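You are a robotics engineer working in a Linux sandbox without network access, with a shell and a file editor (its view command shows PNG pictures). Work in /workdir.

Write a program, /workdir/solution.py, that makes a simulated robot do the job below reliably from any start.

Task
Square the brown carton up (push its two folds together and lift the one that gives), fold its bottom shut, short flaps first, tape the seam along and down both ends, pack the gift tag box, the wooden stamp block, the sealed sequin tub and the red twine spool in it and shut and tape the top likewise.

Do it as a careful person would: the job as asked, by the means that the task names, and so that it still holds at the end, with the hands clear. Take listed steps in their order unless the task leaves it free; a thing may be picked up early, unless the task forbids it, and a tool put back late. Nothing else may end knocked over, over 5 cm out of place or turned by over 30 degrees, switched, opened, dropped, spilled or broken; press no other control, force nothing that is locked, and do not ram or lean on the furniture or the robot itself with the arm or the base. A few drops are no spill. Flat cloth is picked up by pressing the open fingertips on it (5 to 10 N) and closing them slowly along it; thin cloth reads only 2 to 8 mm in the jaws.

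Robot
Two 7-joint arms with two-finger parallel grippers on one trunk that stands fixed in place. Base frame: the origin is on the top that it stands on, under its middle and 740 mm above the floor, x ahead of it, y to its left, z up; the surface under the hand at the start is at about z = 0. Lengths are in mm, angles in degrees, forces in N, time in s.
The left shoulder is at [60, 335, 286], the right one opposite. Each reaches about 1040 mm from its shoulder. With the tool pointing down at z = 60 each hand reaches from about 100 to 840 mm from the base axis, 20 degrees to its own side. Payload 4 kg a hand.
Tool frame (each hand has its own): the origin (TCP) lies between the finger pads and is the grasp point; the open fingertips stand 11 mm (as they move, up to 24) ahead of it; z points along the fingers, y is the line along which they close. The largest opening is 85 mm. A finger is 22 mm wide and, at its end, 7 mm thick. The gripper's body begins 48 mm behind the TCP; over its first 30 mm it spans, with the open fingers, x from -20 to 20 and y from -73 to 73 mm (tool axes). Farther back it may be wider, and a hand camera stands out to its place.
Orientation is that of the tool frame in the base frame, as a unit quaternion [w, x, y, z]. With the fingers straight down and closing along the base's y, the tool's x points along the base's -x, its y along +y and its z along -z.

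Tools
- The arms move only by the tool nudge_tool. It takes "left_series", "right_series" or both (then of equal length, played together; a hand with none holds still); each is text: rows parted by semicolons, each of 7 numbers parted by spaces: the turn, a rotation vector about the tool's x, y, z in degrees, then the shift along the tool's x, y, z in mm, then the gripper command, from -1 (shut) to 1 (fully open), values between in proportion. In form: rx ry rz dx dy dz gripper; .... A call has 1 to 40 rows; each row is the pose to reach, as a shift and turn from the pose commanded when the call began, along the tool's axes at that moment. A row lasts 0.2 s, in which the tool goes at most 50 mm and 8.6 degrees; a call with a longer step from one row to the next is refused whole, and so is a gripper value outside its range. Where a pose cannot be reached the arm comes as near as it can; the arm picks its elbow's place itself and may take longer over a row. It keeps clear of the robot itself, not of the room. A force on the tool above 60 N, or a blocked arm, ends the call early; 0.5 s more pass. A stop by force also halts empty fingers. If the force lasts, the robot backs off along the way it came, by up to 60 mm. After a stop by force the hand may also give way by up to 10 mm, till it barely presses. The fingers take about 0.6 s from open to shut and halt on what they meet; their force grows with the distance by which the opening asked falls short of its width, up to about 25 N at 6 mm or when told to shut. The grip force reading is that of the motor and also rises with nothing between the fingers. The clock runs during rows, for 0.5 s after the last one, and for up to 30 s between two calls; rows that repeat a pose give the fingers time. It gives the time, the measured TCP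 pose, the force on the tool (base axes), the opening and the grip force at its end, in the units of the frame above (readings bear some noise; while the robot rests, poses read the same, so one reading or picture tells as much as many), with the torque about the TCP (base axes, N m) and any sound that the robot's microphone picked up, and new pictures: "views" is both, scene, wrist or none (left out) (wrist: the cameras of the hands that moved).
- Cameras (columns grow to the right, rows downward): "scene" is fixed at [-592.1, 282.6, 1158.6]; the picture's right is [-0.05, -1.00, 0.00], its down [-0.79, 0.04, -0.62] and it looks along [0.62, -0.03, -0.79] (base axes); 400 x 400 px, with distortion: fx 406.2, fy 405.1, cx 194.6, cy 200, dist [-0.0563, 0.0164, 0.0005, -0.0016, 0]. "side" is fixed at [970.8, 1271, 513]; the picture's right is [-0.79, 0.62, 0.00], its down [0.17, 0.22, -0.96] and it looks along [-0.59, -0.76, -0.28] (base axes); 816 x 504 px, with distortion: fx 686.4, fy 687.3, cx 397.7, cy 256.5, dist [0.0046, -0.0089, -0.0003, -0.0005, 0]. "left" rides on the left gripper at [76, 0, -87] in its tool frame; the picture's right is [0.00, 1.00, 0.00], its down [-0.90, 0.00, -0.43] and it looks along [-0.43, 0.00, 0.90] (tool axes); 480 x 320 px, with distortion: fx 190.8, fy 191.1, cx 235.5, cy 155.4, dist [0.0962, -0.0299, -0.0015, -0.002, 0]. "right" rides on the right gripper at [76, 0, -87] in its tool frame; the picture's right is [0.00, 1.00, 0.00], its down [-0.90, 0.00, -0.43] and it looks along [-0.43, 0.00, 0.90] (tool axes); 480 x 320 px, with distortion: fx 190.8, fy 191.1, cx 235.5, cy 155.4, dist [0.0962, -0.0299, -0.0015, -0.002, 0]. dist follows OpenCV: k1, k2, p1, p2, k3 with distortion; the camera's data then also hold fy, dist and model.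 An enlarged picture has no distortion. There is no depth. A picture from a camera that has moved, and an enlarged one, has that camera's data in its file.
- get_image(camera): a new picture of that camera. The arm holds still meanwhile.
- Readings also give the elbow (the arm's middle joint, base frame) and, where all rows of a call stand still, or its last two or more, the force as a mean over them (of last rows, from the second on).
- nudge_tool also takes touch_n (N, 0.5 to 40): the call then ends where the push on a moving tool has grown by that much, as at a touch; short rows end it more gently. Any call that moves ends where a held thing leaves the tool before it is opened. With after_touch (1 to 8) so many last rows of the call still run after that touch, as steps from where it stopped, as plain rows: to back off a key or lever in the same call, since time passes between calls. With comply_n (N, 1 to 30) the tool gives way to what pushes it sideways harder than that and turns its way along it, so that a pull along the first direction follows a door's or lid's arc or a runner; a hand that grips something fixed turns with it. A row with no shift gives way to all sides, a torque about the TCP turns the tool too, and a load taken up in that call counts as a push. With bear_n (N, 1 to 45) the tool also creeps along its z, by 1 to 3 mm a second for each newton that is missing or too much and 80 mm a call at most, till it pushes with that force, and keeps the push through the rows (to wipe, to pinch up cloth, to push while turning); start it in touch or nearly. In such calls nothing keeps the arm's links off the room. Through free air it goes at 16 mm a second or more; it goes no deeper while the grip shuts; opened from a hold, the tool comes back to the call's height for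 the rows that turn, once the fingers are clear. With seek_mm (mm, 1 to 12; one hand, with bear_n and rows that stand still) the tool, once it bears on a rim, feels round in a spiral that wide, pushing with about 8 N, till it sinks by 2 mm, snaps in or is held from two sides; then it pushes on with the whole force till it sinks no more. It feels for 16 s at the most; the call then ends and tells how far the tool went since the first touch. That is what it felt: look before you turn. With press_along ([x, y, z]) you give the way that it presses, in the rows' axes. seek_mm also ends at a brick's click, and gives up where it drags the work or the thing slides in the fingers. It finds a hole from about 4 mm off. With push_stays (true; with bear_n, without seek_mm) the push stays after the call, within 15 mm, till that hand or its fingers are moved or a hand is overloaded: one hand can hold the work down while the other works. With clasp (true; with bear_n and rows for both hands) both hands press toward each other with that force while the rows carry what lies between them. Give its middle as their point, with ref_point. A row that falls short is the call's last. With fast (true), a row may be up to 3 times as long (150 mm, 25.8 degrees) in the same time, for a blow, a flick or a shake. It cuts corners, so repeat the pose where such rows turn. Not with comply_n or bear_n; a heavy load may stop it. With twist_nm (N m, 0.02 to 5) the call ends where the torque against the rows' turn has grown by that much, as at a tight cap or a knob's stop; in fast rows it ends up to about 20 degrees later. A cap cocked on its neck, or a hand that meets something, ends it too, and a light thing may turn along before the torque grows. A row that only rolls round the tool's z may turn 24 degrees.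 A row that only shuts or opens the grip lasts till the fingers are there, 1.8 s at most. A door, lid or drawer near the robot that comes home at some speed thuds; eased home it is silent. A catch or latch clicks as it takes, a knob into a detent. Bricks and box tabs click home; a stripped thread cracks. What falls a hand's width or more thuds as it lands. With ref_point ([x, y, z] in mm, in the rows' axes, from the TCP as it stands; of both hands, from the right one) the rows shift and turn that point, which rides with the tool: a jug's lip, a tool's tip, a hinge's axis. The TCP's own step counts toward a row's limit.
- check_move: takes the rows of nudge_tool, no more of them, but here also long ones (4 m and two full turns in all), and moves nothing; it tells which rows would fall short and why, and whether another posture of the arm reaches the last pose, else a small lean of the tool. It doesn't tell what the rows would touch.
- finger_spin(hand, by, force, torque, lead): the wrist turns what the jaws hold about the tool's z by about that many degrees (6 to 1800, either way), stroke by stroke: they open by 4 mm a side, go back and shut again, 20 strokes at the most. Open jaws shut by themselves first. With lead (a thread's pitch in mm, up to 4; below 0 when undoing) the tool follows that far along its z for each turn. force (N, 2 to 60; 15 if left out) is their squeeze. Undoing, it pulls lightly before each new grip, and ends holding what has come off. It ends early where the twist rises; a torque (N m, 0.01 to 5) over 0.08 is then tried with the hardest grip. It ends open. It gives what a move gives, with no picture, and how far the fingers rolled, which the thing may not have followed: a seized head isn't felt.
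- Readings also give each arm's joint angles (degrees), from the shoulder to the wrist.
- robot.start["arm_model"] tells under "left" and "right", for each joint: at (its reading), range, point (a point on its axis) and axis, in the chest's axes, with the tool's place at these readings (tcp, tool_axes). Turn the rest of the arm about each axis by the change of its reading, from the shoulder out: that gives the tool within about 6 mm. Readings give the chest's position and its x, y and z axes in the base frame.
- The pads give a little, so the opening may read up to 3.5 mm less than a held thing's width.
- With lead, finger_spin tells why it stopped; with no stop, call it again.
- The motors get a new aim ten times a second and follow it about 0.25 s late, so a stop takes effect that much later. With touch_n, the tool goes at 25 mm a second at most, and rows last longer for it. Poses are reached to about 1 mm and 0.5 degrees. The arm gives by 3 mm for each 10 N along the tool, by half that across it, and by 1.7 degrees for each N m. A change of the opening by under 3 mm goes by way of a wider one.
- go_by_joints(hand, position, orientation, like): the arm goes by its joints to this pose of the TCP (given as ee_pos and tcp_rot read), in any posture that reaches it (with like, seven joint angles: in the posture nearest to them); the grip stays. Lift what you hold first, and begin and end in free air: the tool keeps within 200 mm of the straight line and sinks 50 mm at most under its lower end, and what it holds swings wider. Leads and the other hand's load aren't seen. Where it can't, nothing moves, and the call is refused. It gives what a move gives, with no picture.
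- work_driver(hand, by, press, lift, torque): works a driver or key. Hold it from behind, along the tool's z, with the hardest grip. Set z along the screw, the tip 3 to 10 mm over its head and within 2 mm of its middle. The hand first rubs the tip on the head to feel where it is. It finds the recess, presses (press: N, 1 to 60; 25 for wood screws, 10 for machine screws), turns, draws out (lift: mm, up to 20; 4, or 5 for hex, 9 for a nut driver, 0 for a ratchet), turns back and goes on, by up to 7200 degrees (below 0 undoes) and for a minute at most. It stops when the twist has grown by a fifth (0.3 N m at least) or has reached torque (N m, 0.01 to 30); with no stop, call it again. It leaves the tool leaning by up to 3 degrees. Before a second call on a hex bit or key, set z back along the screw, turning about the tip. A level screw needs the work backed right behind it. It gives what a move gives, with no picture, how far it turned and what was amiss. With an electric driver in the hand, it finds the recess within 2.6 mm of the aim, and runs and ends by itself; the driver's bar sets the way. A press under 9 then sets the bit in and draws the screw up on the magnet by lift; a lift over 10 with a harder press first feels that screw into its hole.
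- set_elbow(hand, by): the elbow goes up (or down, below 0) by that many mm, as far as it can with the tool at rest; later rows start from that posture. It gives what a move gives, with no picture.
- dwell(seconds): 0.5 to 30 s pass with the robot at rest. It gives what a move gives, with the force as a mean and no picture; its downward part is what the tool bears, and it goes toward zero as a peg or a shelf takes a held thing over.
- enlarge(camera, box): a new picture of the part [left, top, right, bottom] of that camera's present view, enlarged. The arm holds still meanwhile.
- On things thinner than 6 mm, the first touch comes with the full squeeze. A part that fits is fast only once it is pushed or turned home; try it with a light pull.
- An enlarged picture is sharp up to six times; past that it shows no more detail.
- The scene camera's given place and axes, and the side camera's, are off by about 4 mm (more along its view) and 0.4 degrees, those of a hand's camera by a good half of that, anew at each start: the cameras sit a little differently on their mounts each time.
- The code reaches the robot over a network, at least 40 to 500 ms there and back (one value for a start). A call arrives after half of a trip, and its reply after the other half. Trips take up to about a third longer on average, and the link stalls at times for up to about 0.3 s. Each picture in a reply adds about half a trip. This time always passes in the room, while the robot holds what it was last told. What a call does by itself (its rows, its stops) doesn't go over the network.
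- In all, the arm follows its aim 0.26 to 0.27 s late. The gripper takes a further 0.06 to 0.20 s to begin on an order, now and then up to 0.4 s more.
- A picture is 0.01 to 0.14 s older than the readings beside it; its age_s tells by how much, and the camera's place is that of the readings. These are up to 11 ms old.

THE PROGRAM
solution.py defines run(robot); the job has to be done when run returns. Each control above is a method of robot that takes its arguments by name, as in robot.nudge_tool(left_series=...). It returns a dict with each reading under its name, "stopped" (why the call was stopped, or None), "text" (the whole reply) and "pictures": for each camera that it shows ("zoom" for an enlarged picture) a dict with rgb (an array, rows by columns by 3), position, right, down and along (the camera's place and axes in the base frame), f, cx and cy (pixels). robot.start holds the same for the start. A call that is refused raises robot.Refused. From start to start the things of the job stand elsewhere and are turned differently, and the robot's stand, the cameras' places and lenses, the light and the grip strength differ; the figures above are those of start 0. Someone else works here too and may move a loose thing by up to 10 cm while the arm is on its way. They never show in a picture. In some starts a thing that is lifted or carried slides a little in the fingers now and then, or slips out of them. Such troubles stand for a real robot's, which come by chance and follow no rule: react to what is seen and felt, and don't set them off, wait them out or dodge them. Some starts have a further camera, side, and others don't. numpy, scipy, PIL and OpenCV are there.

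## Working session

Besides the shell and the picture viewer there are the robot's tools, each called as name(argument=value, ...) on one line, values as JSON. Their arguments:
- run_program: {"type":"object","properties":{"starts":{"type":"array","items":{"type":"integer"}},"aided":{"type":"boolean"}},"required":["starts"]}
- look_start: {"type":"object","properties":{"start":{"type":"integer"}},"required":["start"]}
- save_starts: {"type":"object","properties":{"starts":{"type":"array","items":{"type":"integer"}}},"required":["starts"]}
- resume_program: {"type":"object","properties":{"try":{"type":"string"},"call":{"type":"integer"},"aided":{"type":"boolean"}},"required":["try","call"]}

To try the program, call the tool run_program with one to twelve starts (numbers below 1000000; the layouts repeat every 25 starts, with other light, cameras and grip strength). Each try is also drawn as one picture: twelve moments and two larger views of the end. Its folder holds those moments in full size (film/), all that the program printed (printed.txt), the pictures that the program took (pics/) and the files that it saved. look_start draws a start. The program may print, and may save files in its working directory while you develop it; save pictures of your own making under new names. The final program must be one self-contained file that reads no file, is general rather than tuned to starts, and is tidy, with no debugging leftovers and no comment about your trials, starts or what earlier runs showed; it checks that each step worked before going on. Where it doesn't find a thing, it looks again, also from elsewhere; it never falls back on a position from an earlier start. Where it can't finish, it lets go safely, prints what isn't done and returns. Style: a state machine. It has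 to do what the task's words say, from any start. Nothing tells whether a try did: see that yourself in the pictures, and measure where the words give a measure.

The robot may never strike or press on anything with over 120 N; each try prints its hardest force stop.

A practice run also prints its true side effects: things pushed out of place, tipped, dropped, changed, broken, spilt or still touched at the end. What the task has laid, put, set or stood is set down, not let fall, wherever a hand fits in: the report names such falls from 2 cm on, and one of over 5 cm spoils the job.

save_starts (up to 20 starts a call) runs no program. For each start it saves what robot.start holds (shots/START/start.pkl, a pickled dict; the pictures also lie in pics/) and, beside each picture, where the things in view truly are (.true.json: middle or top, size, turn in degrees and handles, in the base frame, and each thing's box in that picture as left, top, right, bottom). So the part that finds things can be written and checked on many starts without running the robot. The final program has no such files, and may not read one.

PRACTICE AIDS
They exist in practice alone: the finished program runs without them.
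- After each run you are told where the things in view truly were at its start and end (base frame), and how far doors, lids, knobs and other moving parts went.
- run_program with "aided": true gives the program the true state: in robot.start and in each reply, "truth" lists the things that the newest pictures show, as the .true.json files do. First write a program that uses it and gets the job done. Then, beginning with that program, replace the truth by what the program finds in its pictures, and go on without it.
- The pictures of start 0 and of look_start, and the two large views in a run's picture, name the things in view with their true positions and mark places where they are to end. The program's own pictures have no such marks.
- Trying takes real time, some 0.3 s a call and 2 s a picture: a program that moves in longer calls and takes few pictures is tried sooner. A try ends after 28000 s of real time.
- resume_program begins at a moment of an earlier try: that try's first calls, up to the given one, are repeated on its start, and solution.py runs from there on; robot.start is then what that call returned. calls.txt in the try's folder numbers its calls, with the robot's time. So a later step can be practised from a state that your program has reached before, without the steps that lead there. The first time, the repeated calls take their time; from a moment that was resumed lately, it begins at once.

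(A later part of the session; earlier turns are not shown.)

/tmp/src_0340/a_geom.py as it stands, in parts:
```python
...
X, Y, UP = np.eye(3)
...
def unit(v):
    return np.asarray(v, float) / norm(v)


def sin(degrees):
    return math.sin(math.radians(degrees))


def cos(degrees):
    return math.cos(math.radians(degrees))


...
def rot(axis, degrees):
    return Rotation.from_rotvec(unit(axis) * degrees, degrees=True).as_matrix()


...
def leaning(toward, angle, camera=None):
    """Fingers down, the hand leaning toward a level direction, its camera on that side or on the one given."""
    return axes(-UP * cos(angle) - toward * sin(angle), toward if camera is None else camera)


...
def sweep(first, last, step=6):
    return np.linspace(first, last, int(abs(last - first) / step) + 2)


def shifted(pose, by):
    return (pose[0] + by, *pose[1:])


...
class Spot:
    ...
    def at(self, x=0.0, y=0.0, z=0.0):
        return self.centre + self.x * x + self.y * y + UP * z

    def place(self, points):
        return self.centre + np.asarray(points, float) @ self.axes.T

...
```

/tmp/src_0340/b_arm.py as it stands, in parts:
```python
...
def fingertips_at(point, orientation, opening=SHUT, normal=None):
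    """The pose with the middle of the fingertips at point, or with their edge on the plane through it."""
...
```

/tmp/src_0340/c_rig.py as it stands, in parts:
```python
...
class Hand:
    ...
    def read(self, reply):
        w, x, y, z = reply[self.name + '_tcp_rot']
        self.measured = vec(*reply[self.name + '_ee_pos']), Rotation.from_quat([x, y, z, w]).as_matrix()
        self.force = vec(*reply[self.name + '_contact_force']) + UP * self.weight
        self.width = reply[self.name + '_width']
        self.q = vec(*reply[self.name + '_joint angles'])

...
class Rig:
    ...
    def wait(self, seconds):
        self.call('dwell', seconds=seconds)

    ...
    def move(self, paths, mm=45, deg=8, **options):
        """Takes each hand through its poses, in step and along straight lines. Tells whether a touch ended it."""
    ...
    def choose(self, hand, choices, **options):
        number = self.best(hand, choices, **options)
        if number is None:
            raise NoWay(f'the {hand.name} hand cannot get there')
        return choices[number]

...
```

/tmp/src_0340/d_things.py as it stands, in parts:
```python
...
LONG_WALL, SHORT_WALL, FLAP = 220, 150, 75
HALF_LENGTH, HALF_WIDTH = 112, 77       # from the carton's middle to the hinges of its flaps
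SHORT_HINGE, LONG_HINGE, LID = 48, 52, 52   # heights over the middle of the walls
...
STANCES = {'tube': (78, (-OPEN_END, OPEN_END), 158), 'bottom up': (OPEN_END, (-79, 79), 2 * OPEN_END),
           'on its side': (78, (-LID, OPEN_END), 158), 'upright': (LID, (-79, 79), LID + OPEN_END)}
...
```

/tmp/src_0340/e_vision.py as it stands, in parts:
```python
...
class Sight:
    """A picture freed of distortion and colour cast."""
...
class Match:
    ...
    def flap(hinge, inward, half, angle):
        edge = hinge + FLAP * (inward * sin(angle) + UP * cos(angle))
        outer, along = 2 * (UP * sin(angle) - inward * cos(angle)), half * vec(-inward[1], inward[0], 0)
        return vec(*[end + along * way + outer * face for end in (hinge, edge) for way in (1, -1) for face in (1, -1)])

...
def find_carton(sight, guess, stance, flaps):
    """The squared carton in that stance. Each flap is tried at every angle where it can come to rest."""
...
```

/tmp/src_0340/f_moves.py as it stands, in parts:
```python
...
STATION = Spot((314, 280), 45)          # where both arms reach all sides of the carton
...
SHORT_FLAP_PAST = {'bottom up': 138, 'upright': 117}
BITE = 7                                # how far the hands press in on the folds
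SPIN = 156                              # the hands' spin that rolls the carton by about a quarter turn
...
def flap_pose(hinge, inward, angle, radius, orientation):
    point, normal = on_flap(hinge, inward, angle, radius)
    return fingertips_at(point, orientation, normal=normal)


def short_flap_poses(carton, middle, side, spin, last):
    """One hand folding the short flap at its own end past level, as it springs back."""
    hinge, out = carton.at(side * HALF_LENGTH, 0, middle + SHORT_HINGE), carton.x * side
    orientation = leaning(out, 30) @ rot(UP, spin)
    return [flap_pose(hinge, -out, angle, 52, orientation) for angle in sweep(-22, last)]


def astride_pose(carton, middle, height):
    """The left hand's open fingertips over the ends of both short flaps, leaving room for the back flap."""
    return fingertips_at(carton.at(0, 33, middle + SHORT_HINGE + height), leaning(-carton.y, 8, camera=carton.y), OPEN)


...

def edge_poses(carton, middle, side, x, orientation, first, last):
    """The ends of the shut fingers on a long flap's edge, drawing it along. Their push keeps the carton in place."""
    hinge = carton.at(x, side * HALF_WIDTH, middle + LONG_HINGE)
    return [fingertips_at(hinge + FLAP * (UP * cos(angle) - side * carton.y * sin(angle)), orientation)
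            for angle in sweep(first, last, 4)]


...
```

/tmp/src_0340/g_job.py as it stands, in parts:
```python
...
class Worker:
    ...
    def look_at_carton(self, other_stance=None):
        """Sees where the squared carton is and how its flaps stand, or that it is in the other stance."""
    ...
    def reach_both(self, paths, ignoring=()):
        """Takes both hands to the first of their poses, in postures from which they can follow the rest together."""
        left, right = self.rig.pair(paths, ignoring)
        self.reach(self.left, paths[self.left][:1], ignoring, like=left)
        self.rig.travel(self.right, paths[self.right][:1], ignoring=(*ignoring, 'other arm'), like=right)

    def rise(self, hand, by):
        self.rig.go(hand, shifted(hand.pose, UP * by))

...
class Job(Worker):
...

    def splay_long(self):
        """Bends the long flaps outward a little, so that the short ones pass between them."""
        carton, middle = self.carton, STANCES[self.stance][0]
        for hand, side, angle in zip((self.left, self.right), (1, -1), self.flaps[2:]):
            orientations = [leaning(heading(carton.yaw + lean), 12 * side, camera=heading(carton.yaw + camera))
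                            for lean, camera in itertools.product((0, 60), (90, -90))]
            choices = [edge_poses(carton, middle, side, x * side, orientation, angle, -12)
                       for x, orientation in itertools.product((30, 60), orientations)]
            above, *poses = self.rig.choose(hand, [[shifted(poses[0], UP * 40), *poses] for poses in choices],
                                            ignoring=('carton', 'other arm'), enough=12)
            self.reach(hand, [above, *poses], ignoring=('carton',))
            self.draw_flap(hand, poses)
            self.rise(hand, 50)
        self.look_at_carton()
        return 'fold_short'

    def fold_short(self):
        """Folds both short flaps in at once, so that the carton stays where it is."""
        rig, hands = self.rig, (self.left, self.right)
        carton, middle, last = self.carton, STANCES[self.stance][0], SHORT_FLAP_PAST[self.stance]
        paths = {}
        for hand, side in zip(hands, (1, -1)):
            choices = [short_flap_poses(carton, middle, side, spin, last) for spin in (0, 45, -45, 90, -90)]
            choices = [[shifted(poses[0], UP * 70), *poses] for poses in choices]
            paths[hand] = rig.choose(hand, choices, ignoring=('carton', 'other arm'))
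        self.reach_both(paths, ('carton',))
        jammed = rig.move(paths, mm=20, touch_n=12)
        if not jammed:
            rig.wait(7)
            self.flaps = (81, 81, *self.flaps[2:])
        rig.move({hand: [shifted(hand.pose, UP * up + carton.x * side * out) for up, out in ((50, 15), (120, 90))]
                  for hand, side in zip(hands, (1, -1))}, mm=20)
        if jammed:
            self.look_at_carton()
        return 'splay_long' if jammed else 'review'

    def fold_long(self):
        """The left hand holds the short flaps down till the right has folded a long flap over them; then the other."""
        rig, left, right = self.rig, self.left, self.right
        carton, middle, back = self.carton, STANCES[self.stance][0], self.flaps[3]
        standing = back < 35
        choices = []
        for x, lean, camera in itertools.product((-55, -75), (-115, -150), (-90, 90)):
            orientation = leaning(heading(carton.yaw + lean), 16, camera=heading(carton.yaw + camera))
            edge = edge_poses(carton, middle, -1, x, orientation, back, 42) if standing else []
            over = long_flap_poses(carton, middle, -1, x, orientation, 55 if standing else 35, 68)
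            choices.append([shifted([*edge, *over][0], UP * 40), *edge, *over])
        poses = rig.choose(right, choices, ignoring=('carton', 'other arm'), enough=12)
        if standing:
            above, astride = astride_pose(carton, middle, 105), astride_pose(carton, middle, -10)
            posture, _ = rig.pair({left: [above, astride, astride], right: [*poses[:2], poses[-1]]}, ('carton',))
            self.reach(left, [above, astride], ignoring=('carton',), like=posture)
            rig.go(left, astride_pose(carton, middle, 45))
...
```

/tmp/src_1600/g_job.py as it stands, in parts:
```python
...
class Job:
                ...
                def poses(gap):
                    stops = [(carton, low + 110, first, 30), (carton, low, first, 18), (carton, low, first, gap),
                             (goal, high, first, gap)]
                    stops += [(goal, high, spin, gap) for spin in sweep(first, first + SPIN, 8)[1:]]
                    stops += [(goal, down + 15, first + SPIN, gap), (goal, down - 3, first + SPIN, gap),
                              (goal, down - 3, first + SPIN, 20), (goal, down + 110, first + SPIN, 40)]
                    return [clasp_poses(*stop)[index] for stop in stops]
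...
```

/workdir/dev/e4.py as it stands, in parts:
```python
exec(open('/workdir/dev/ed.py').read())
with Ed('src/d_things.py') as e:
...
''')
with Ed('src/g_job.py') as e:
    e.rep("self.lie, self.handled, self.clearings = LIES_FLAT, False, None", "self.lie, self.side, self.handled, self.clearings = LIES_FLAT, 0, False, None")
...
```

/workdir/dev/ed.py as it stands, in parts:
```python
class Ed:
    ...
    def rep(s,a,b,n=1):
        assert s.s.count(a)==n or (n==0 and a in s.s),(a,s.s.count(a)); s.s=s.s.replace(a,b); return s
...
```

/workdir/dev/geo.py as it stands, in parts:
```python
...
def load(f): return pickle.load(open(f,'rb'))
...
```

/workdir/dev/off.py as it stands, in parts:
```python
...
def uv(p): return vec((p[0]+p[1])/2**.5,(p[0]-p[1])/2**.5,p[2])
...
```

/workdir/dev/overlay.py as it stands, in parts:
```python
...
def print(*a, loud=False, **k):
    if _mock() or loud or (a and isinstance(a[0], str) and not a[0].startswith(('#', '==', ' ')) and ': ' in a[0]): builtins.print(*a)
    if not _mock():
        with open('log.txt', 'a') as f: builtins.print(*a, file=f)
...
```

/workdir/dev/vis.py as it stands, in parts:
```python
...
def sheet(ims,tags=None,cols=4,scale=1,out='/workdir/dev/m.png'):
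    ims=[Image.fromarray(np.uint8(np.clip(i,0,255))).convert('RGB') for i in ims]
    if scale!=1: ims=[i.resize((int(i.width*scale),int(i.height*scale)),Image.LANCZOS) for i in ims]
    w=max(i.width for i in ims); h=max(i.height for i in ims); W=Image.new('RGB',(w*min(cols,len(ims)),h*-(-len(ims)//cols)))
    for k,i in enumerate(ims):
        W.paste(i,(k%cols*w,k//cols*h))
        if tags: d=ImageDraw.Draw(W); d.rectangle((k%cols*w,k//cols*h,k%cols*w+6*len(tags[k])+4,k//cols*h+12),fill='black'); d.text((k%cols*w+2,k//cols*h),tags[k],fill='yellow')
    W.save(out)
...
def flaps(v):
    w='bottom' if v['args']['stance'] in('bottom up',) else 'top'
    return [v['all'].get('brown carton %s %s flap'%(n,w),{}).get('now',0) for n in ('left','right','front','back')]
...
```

View /workdir/runs/081_start214/film.png

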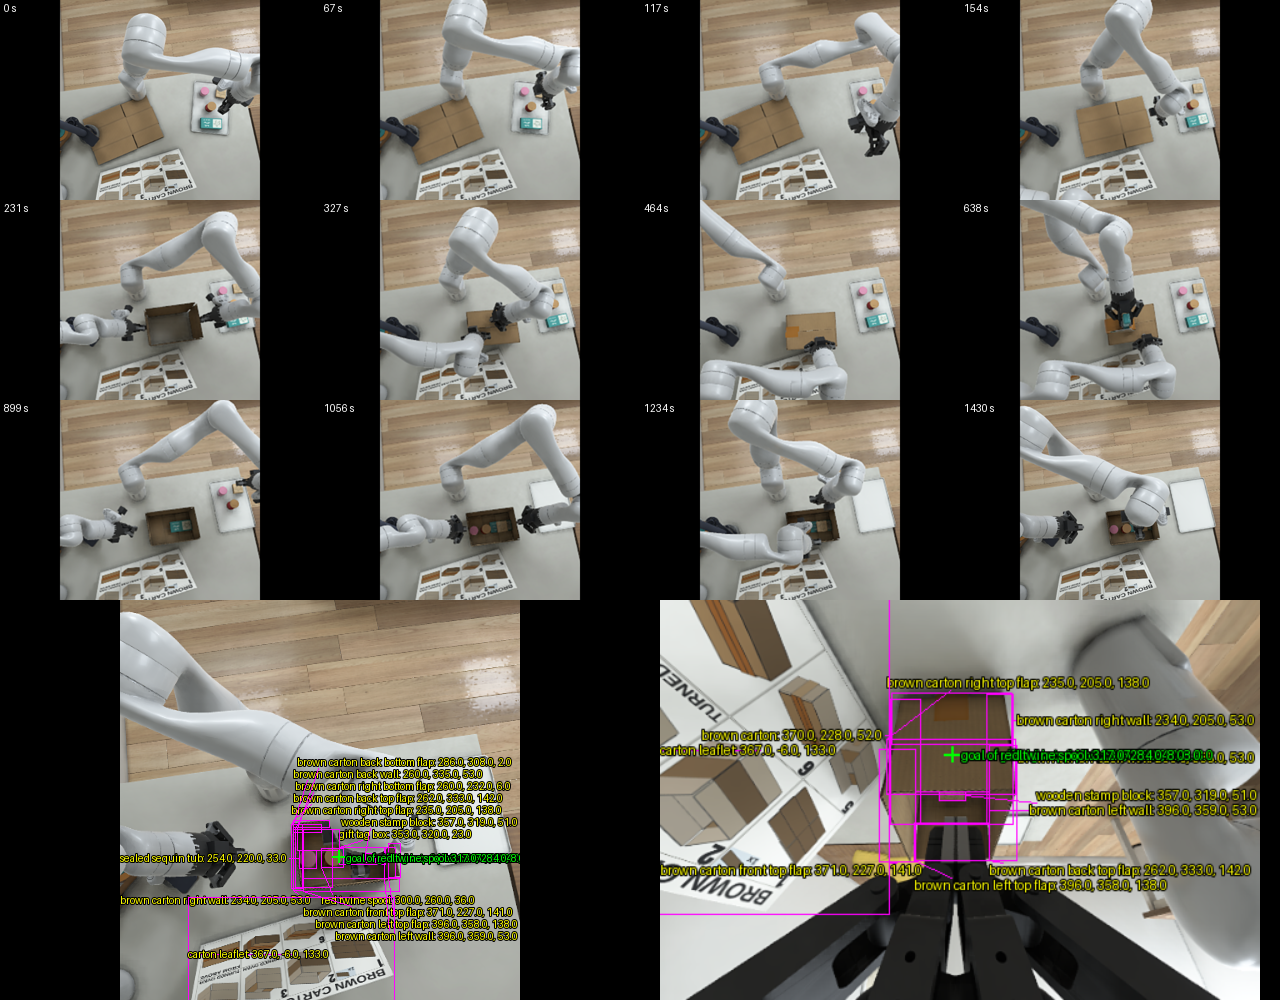

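View /workdir/runs/081_start223/film.png

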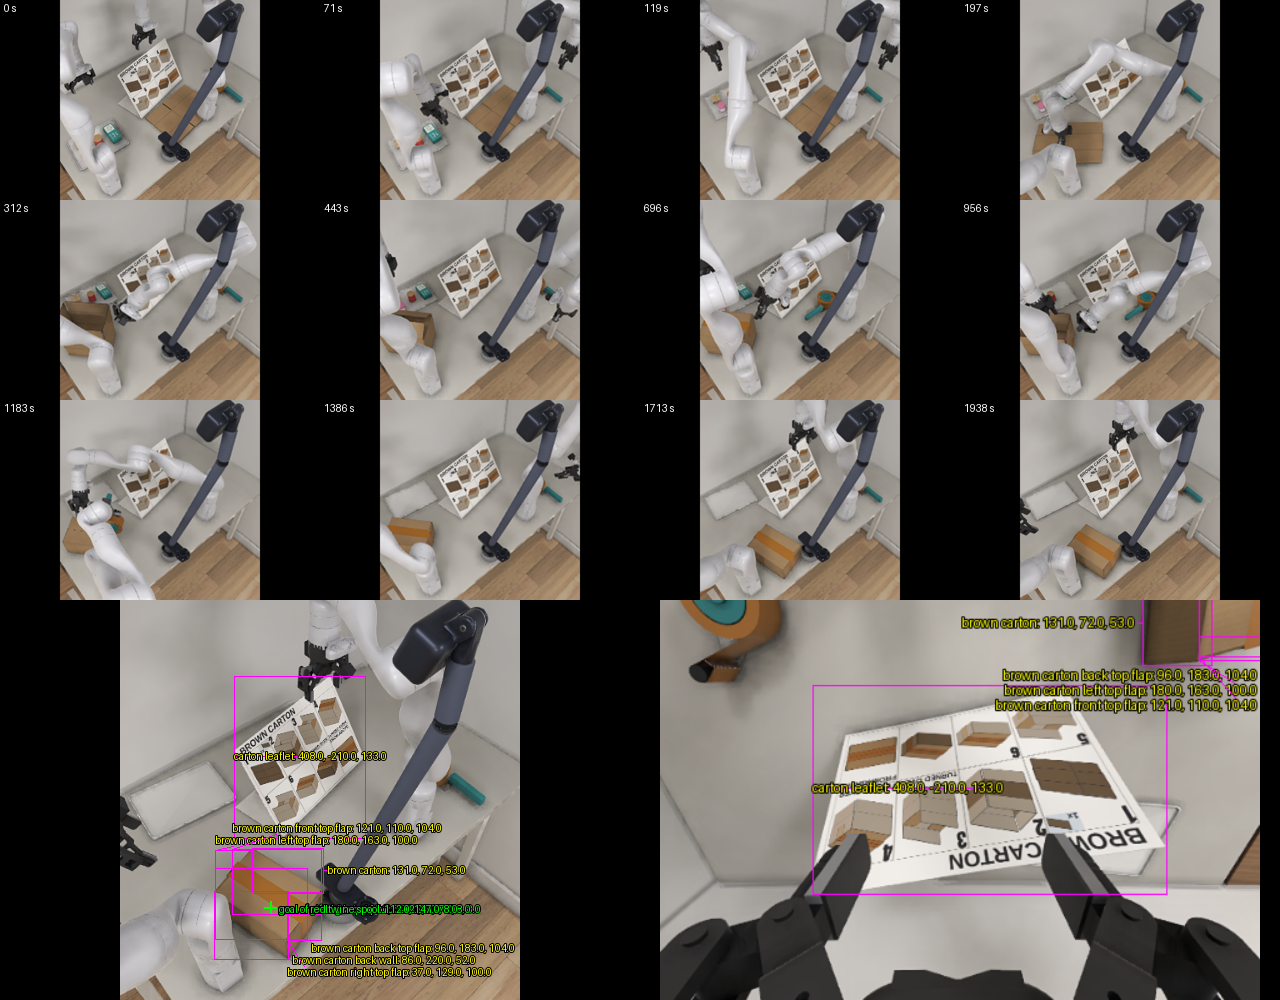

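```bash
cd /workdir; ls runs/081_start214/pics | tr '\n' ' ' | cut -c1-2500; echo; tail -3 runs/081_start214/calls.txt; cat runs/081_start214/printed.txt; ls runs/081_start214 runs/081_start214/film
```

```text
000_left.json 000_left.png 000_right.json 000_right.png 000_scene.json 000_scene.png 000_side.json 000_side.png 003_left.json 003_left.png 010_left.json 010_left.png 018_left.json 018_left.png 025_left.json 025_left.png 037_left.json 037_left.png 043_left.json 043_left.png 058_left.json 058_left.png 082_left.json 082_left.png 094_left.json 094_left.png 102_left.json 102_left.png 112_left.json 112_left.png 143_left.json 143_left.png 146_left.json 146_left.png 155_right.json 155_right.png 160_left.json 160_left.png 207_left.json 207_left.png 217_left.json 217_left.png 220_left.json 220_left.png 223_right.json 223_right.png 226_left.json 226_left.png 247_left.json 247_left.png 250_left.json 250_left.png 261_right.json 261_right.png 265_left.json 265_left.png 313_left.json 313_left.png 321_left.json 321_left.png 326_left.json 326_left.png 328_right.json 328_right.png 332_left.json 332_left.png 347_left.json 347_left.png 349_left.json 349_left.png 358_left.json 358_left.png 368_left.json 368_left.png 370_left.json 370_left.png 378_left.json 378_left.png 381_left.json 381_left.png 386_left.json 386_left.png 399_left.json 399_left.png 401_left.json 401_left.png 404_left.json 404_left.png 416_left.json 416_left.png 419_left.json 419_left.png 422_left.json 422_left.png 433_left.json 433_left.png 435_left.json 435_left.png 437_left.json 437_left.png 449_left.json 449_left.png 469_left.json 469_left.png 478_left.json 478_left.png 496_left.json 496_left.png 504_left.json 504_left.png 521_left.json 521_left.png 528_left.json 528_left.png 549_left.json 549_left.png 556_left.json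 556_left.png 576_left.json 576_left.png 583_left.json 583_left.png 604_left.json 604_left.png 612_left.json 612_left.png 631_left.json 631_left.png 640_left.json 640_left.png 661_left.json 661_left.png 667_left.json 667_left.png 

611 1427.7 s nudge_tool
612 1429.8 s nudge_tool
613 1429.9 s get_image
check_tape: the tape is not seen all along the bottom seam and down its ends
Not done: shutting and taping its top; putting the tape gun and the tray back
runs/081_start214:
calls.txt
film
film.png
pics
printed.txt
solution.py

runs/081_start214/film:
00_0s.png
01_67s.png
02_117s.png
03_154s.png
04_231s.png
05_327s.png
06_464s.png
07_638s.png
08_899s.png
09_1056s.png
10_1234s.png
11_1430s.png
```

```bash
cd /workdir && cat > /tmp/t4.py <<'E'
exec(open('/workdir/dev/vis.py').read())
def pic(run,name):
    j=json.load(open(f'/workdir/runs/{run}/pics/{name}.json')); j=dict(j); j['rgb']=np.array(Image.open(f'/workdir/runs/{run}/pics/{name}.png').convert('RGB')); return j
names=['378_left','399_left','416_left','433_left','449_left','469_left','478_left','496_left','504_left','207_left','220_left','223_right']
ims=[]
for n in names:
    p=pic('081_start214',n); ims.append(p['rgb'])
    if n==names[0]: print({k:v for k,v in p.items() if k!='rgb'})
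    try:
        f=find_carton(Sight(p),STATION,'upright',(0,0,0,0))
        print(n,f and (uv(f.spot.centre),round(f.spot.yaw,1),f.shape,round(f.share,2)))
    except Exception as e: print(n,e)
sheet(ims,names,cols=3,scale=.9)
E
python3 /tmp/t4.py
```

```text
{'position': [247.1, 314.9, 479.2], 'right': [0.4521, 0.8919, -0.0005], 'down': [0.8038, -0.4072, 0.4337], 'along': [0.3866, -0.1965, -0.901], 'f': 190.8, 'cx': 235.5, 'cy': 155.4, 'fy': 191.1, 'dist': [0.0962, -0.0299, -0.0015, -0.002, 0], 'model': 'radial', 'age_s': 0.043}
378_left (array([419.7,  26.5,   0. ]), 44.5, array([ 2.2,  2.3, 51.4,  3.3]), np.float64(0.92))
399_left (array([418.5,  29.9,   0. ]), 44.7, array([1.9, 2.8, 4.3, 4.7]), np.float64(0.86))
416_left (array([418.6,  30.1,   0. ]), 44.8, array([1.9, 3.1, 4.2, 4.8]), np.float64(0.85))
433_left (array([424.7,  28.2,   0. ]), 44.5, array([2.3, 2.4, 4.5, 4.3]), np.float64(0.82))
449_left (array([424.7,  28.3,   0. ]), 44.5, array([2.4, 2.5, 4.6, 4.3]), np.float64(0.85))
469_left (array([420.2,  25.9,   0. ]), 44.4, array([1.9, 2.2, 0.9, 2. ]), np.float64(0.83))
478_left (array([425.6,  31.3,   0. ]), 44.6, array([3.6, 3.9, 3.5, 3.7]), np.float64(0.88))
496_left (array([421.3,  26.2,   0. ]), 44.3, array([3.2, 3.4, 1. , 1.9]), np.float64(0.85))
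504_left (array([424.8,  31.3,   0. ]), 43.9, array([2.6, 4.6, 3.5, 3.7]), np.float64(0.9))
207_left (array([418.3,  52.9,   0. ]), 38.9, array([ 0.,  0.,  0., -0.]), np.float64(0.75))
220_left (array([413.4,  46.5,   0. ]), 39.6, array([-2. ,  0.4,  3.2,  2.7]), np.float64(0.65))
223_right (array([411.4,  51.1,   0. ]), 41.0, array([ 0. , -0.1, -0.1,  2. ]), np.float64(0.69))
```

View /workdir/dev/m.png

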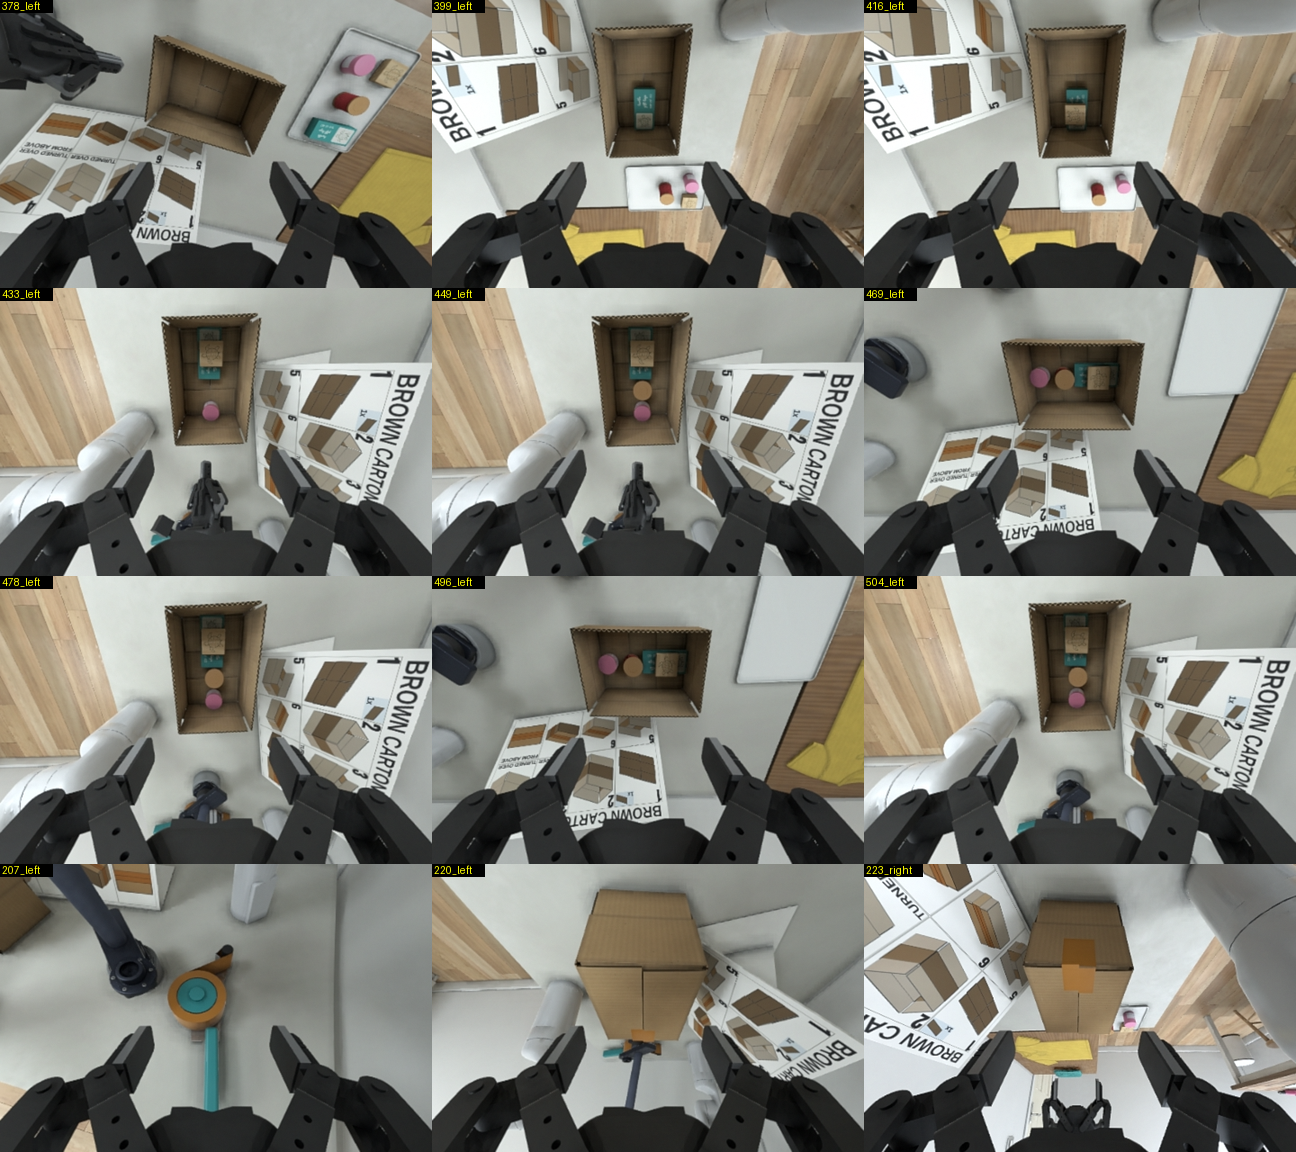

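```bash
cd /workdir && grep -n -A14 "^def leaning\|^def sweep" src/a_geom.py | head -40; python3 - <<'E'
exec(open('/workdir/dev/ed.py').read())
with Ed('src/f_moves.py') as e:
    e.rep('''def astride_pose(''','''def splay_poses(carton, middle, side, spin, first):
    """One hand's fingertips inside the front (side 1) or the back (side -1) long flap, bending it outward."""
    hinge, out = carton.at(0, side * HALF_WIDTH, middle + LONG_HINGE), carton.y * side
    orientation = leaning(unit(carton.x * side + out / 4), 33) @ rot(UP, spin)
    return [flap_pose(hinge, out, angle, 54, orientation) for angle in sweep(-first, SPLAY)]


def astride_pose(''')
    e.rep('''BITE = 7 ''','''SPLAY = 24                              # how far a long flap is bent outward to stand upright again
BITE = 7 ''')
    e.rep('''def edge_poses(carton, middle, side, x, orientation, first, last):
    """The ends of the shut fingers on a long flap's edge, drawing it along. Their push keeps the carton in place."""
    hinge = carton.at(x, side * HALF_WIDTH, middle + LONG_HINGE)
    return [fingertips_at(hinge + FLAP * (UP * cos(angle) - side * carton.y * sin(angle)), orientation)
''','''def edge_poses(carton, middle, x, orientation, first, last):
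    """The ends of the shut fingers on the back flap's edge, drawing it in. Their push keeps the carton in place."""
    hinge = carton.at(x, -HALF_WIDTH, middle + LONG_HINGE)
    return [fingertips_at(hinge + FLAP * (UP * cos(angle) + carton.y * sin(angle)), orientation)
''')
s=open('src/g_job.py').read()
a=s.index("    def splay_long(self):"); b=s.index("        jammed = rig.move(paths, mm=20, touch_n=12)")
s=s[:a]+'''    def splay_long(self):
        """Bends both long flaps outward at once, so that the short ones pass between them."""
        middle, firsts = STANCES[self.stance][0], dict(zip((1, -1), np.clip(self.flaps[2:], 0, 25) + 20))
        paths = self.reach_flaps(lambda side, spin: splay_poses(self.carton, middle, side, spin, firsts[side]))
        if not self.rig.move(paths, mm=10, touch_n=12):
            self.rig.wait(4)
        self.rig.move({hand: [shifted(hand.pose, UP * 70)] for hand in paths}, mm=20)
        self.look_at_carton()
        return 'fold_short'

    def fold_short(self):
        """Folds both short flaps in at once, so that the carton stays where it is."""
        rig, hands = self.rig, (self.left, self.right)
        carton, middle, last = self.carton, STANCES[self.stance][0], SHORT_FLAP_PAST[self.stance]
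        paths = self.reach_flaps(lambda side, spin: short_flap_poses(carton, middle, side, spin, last))
'''+s[b:]
open('src/g_job.py','w').write(s)
with Ed('src/g_job.py') as e:
    e.rep('''    def rise(self, hand, by):''','''    def reach_flaps(self, poses_for):
        """Takes each hand over its flap. Its poses depend on its side, 1 for the left, and on its spin. Gives them."""
        paths = {}
        for hand, side in ((self.left, 1), (self.right, -1)):
            choices = [poses_for(side, spin) for spin in (0, 45, -45, 90, -90)]
            choices = [[shifted(poses[0], UP * 70), *poses] for poses in choices]
            paths[hand] = self.rig.choose(hand, choices, ignoring=('carton', 'other arm'))
        self.reach_both(paths, ('carton',))
        return paths

    def rise(self, hand, by):''')
    e.rep("edge_poses(carton, middle, -1, x, orientation, back, 42)","edge_poses(carton, middle, x, orientation, back, 42)")
E
sed -n '/    def move(self, paths/,/def go/p' src/c_rig.py | head -3; ls runs/071_start114/mem*fold_short* runs/080_start148/mem*pick*; grep -c get_image runs/081_start214/calls.txt; grep get_image runs/081_start214/calls.txt | sed -n '36,58p' | tr '\n' ';'; ls runs/081_start214/pics/*.png | grep -v 000_ | sed -n '36,58p' | xargs -n1 basename | tr '\n' ' '; echo; tail -150 runs/081_start223/calls.txt | head -90 | awk '{printf "%s:%s:%s ",$1,$2,substr($4,1,3)}'
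```

```text
75:def leaning(toward, angle, camera=None):
76-    """Fingers down, the hand leaning toward a level direction, its camera on that side or on the one given."""
77-    return axes(-UP * cos(angle) - toward * sin(angle), toward if camera is None else camera)
78-
79-
80-def step_count(a, b, mm, deg):
81-    return max(1, math.ceil(max(norm(b[0] - a[0]) / mm, norm(turn_between(a[1], b[1])) / deg)))
82-
83-
84-def steps(a, b, count):
85-    """So many even steps from pose a, which is left out, to pose b."""
86-    turn = turn_between(a[1], b[1])
87-    return [(a[0] + (b[0] - a[0]) * t, a[1] @ Rotation.from_rotvec(turn * t, degrees=True).as_matrix())
88-            for t in np.arange(1, count + 1) / count]
89-
--
96:def sweep(first, last, step=6):
97-    return np.linspace(first, last, int(abs(last - first) / step) + 2)
98-
99-
100-def shifted(pose, by):
101-    return (pose[0] + by, *pose[1:])
102-
103-
104-def placed(frame, pose):
105-    """The pose that is given in the frame."""
106-    return frame[0] + frame[1] @ pose[0], frame[1] @ pose[1]
107-
108-
109-def seen_from(frame, pose):
110-    """The pose as it is given in the frame."""
    def move(self, paths, mm=45, deg=8, **options):
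        """Takes each hand through its poses, in step and along straight lines. Tells whether a touch ended it."""
        while True:
runs/071_start114/mem082_fold_short.pkl
runs/071_start114/mem314_fold_short.pkl
runs/080_start148/mem313_pick.pkl
runs/080_start148/mem330_pick.pkl
runs/080_start148/mem349_pick.pkl
runs/080_start148/mem366_pick.pkl
63
337 832.7 s get_image;341 848.8 s get_image;354 883.9 s get_image;356 888.5 s get_image;358 899.2 s get_image;370 928.8 s get_image;373 933.8 s get_image;375 948.6 s get_image;386 976.7 s get_image;388 980.5 s get_image;390 982.0 s get_image;401 1007.6 s get_image;421 1039.4 s get_image;429 1061.1 s get_image;447 1092.2 s get_image;454 1113.4 s get_image;471 1143.1 s get_image;478 1163.0 s get_image;498 1195.5 s get_image;505 1216.5 s get_image;524 1248.1 s get_image;531 1268.6 s get_image;551 1301.0 s get_image;381_left.png 386_left.png 399_left.png 401_left.png 404_left.png 416_left.png 419_left.png 422_left.png 433_left.png 435_left.png 437_left.png 449_left.png 469_left.png 478_left.png 496_left.png 504_left.png 521_left.png 528_left.png 549_left.png 556_left.png 576_left.png 583_left.png 604_left.png 
590:1552.2:go_ 591:1558.2:nud 592:1560.2:go_ 593:1561.2:nud 594:1561.3:get 595:1568.9:nud 596:1571.4:nud 597:1572.6:go_ 598:1572.7:get 599:1577.8:nud 600:1579.7:go_ 601:1584.0:nud 602:1585.1:go_ 603:1585.2:get 604:1589.6:nud 605:1591.8:nud 606:1593.7:go_ 607:1593.8:get 608:1606.4:nud 609:1608.5:go_ 610:1610.5:nud 611:1613.0:go_ 612:1613.1:get 613:1617.8:nud 614:1617.9:get 615:1622.6:nud 616:1624.0:go_ 617:1624.1:get 618:1629.0:nud 619:1630.0:go_ 620:1635.0:nud 621:1637.2:go_ 622:1642.8:nud 623:1644.5:go_ 624:1644.5:get 625:1650.2:nud 626:1653.3:nud 627:1655.3:go_ 628:1658.5:nud 629:1660.7:go_ 630:1660.8:get 631:1664.6:nud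 632:1665.8:go_ 633:1669.9:nud 634:1671.4:go_ 635:1673.8:nud 636:1675.4:go_ 637:1675.4:get 638:1687.2:nud 639:1689.0:go_ 640:1691.6:nud 641:1693.3:go_ 642:1695.5:nud 643:1697.0:go_ 644:1697.1:get 645:1701.8:nud 646:1701.8:get 647:1706.1:nud 648:1707.6:go_ 649:1707.7:get 650:1712.7:nud 651:1714.2:go_ 652:1719.5:nud 653:1721.7:go_ 654:1727.2:nud 655:1728.7:go_ 656:1728.8:get 657:1734.6:nud 658:1735.7:go_ 659:1738.4:nud 660:1739.4:go_ 661:1742.1:nud 662:1744.3:go_ 663:1746.1:nud 664:1747.2:go_ 665:1747.3:get 666:1751.9:nud 667:1753.2:go_ 668:1756.8:nud 669:1759.9:go_ 670:1763.3:nud 671:1763.4:get 672:1778.2:nud 673:1780.2:go_ 674:1781.8:nud 675:1782.9:go_ 676:1783.0:get 677:1787.8:nud 678:1787.9:get 679:1792.0:nud 
```

```bash
cd /workdir && ls src dev && wc -l src/*.py && diff -rq src /tmp/src_0340; diff -r /tmp/src_0340 src
```

```text
dev:
build.py
dr.sh
dry.py
e1.py
e2.py
e3.py
e4.py
ed.py
geo.py
gp.py
guns.pkl
hex.py
hex_start.py
jumps.py
layouts.py
lib.py
lib0.py
lib1.py
lib2.py
log.sh
m.png
m2.png
mk.sh
mock.py
mont.py
off.py
overlay.py
park.py
plan.py
sum.sh
t.py
t2.py
tab.py
vis.py
x1.py
x2.py
x3.py
x4.py
x5.py
x6.py
x7.py
x8.py
x9.py

src:
a_geom.py
b_arm.py
c_rig.py
d_things.py
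e_vision.py
f_moves.py
g_job.py
   210 src/a_geom.py
   216 src/b_arm.py
   262 src/c_rig.py
   133 src/d_things.py
   392 src/e_vision.py
   235 src/f_moves.py
  1045 src/g_job.py
  2493 total
Files src/f_moves.py and /tmp/src_0340/f_moves.py differ
Files src/g_job.py and /tmp/src_0340/g_job.py differ
diff -r /tmp/src_0340/f_moves.py src/f_moves.py
7a8
> SPLAY = 24                              # how far a long flap is bent outward to stand upright again
68a70,76
> def splay_poses(carton, middle, side, spin, first):
>     """One hand's fingertips inside the front (side 1) or the back (side -1) long flap, bending it outward."""
>     hinge, out = carton.at(0, side * HALF_WIDTH, middle + LONG_HINGE), carton.y * side
>     orientation = leaning(unit(carton.x * side + out / 4), 33) @ rot(UP, spin)
>     return [flap_pose(hinge, out, angle, 54, orientation) for angle in sweep(-first, SPLAY)]
> 
> 
80,83c88,91
< def edge_poses(carton, middle, side, x, orientation, first, last):
<     """The ends of the shut fingers on a long flap's edge, drawing it along. Their push keeps the carton in place."""
<     hinge = carton.at(x, side * HALF_WIDTH, middle + LONG_HINGE)
<     return [fingertips_at(hinge + FLAP * (UP * cos(angle) - side * carton.y * sin(angle)), orientation)
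---
> def edge_poses(carton, middle, x, orientation, first, last):
>     """The ends of the shut fingers on the back flap's edge, drawing it in. Their push keeps the carton in place."""
>     hinge = carton.at(x, -HALF_WIDTH, middle + LONG_HINGE)
>     return [fingertips_at(hinge + FLAP * (UP * cos(angle) + carton.y * sin(angle)), orientation)
diff -r /tmp/src_0340/g_job.py src/g_job.py
190a191,200
>     def reach_flaps(self, poses_for):
>         """Takes each hand over its flap. Its poses depend on its side, 1 for the left, and on its spin. Gives them."""
>         paths = {}
>         for hand, side in ((self.left, 1), (self.right, -1)):
>             choices = [poses_for(side, spin) for spin in (0, 45, -45, 90, -90)]
>             choices = [[shifted(poses[0], UP * 70), *poses] for poses in choices]
>             paths[hand] = self.rig.choose(hand, choices, ignoring=('carton', 'other arm'))
>         self.reach_both(paths, ('carton',))
>         return paths
> 
737,748c747,752
<         """Bends the long flaps outward a little, so that the short ones pass between them."""
<         carton, middle = self.carton, STANCES[self.stance][0]
<         for hand, side, angle in zip((self.left, self.right), (1, -1), self.flaps[2:]):
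<             orientations = [leaning(heading(carton.yaw + lean), 12 * side, camera=heading(carton.yaw + camera))
<                             for lean, camera in itertools.product((0, 60), (90, -90))]
<             choices = [edge_poses(carton, middle, side, x * side, orientation, angle, -12)
<                        for x, orientation in itertools.product((30, 60), orientations)]
<             above, *poses = self.rig.choose(hand, [[shifted(poses[0], UP * 40), *poses] for poses in choices],
<                                             ignoring=('carton', 'other arm'), enough=12)
<             self.reach(hand, [above, *poses], ignoring=('carton',))
<             self.draw_flap(hand, poses)
<             self.rise(hand, 50)
---
>         """Bends both long flaps outward at once, so that the short ones pass between them."""
>         middle, firsts = STANCES[self.stance][0], dict(zip((1, -1), np.clip(self.flaps[2:], 0, 25) + 20))
>         paths = self.reach_flaps(lambda side, spin: splay_poses(self.carton, middle, side, spin, firsts[side]))
>         if not self.rig.move(paths, mm=10, touch_n=12):
>             self.rig.wait(4)
>         self.rig.move({hand: [shifted(hand.pose, UP * 70)] for hand in paths}, mm=20)
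756,761c760
<         paths = {}
<         for hand, side in zip(hands, (1, -1)):
<             choices = [short_flap_poses(carton, middle, side, spin, last) for spin in (0, 45, -45, 90, -90)]
<             choices = [[shifted(poses[0], UP * 70), *poses] for poses in choices]
<             paths[hand] = rig.choose(hand, choices, ignoring=('carton', 'other arm'))
<         self.reach_both(paths, ('carton',))
---
>         paths = self.reach_flaps(lambda side, spin: short_flap_poses(carton, middle, side, spin, last))
780c779
<             edge = edge_poses(carton, middle, -1, x, orientation, back, 42) if standing else []
---
>             edge = edge_poses(carton, middle, x, orientation, back, 42) if standing else []
```

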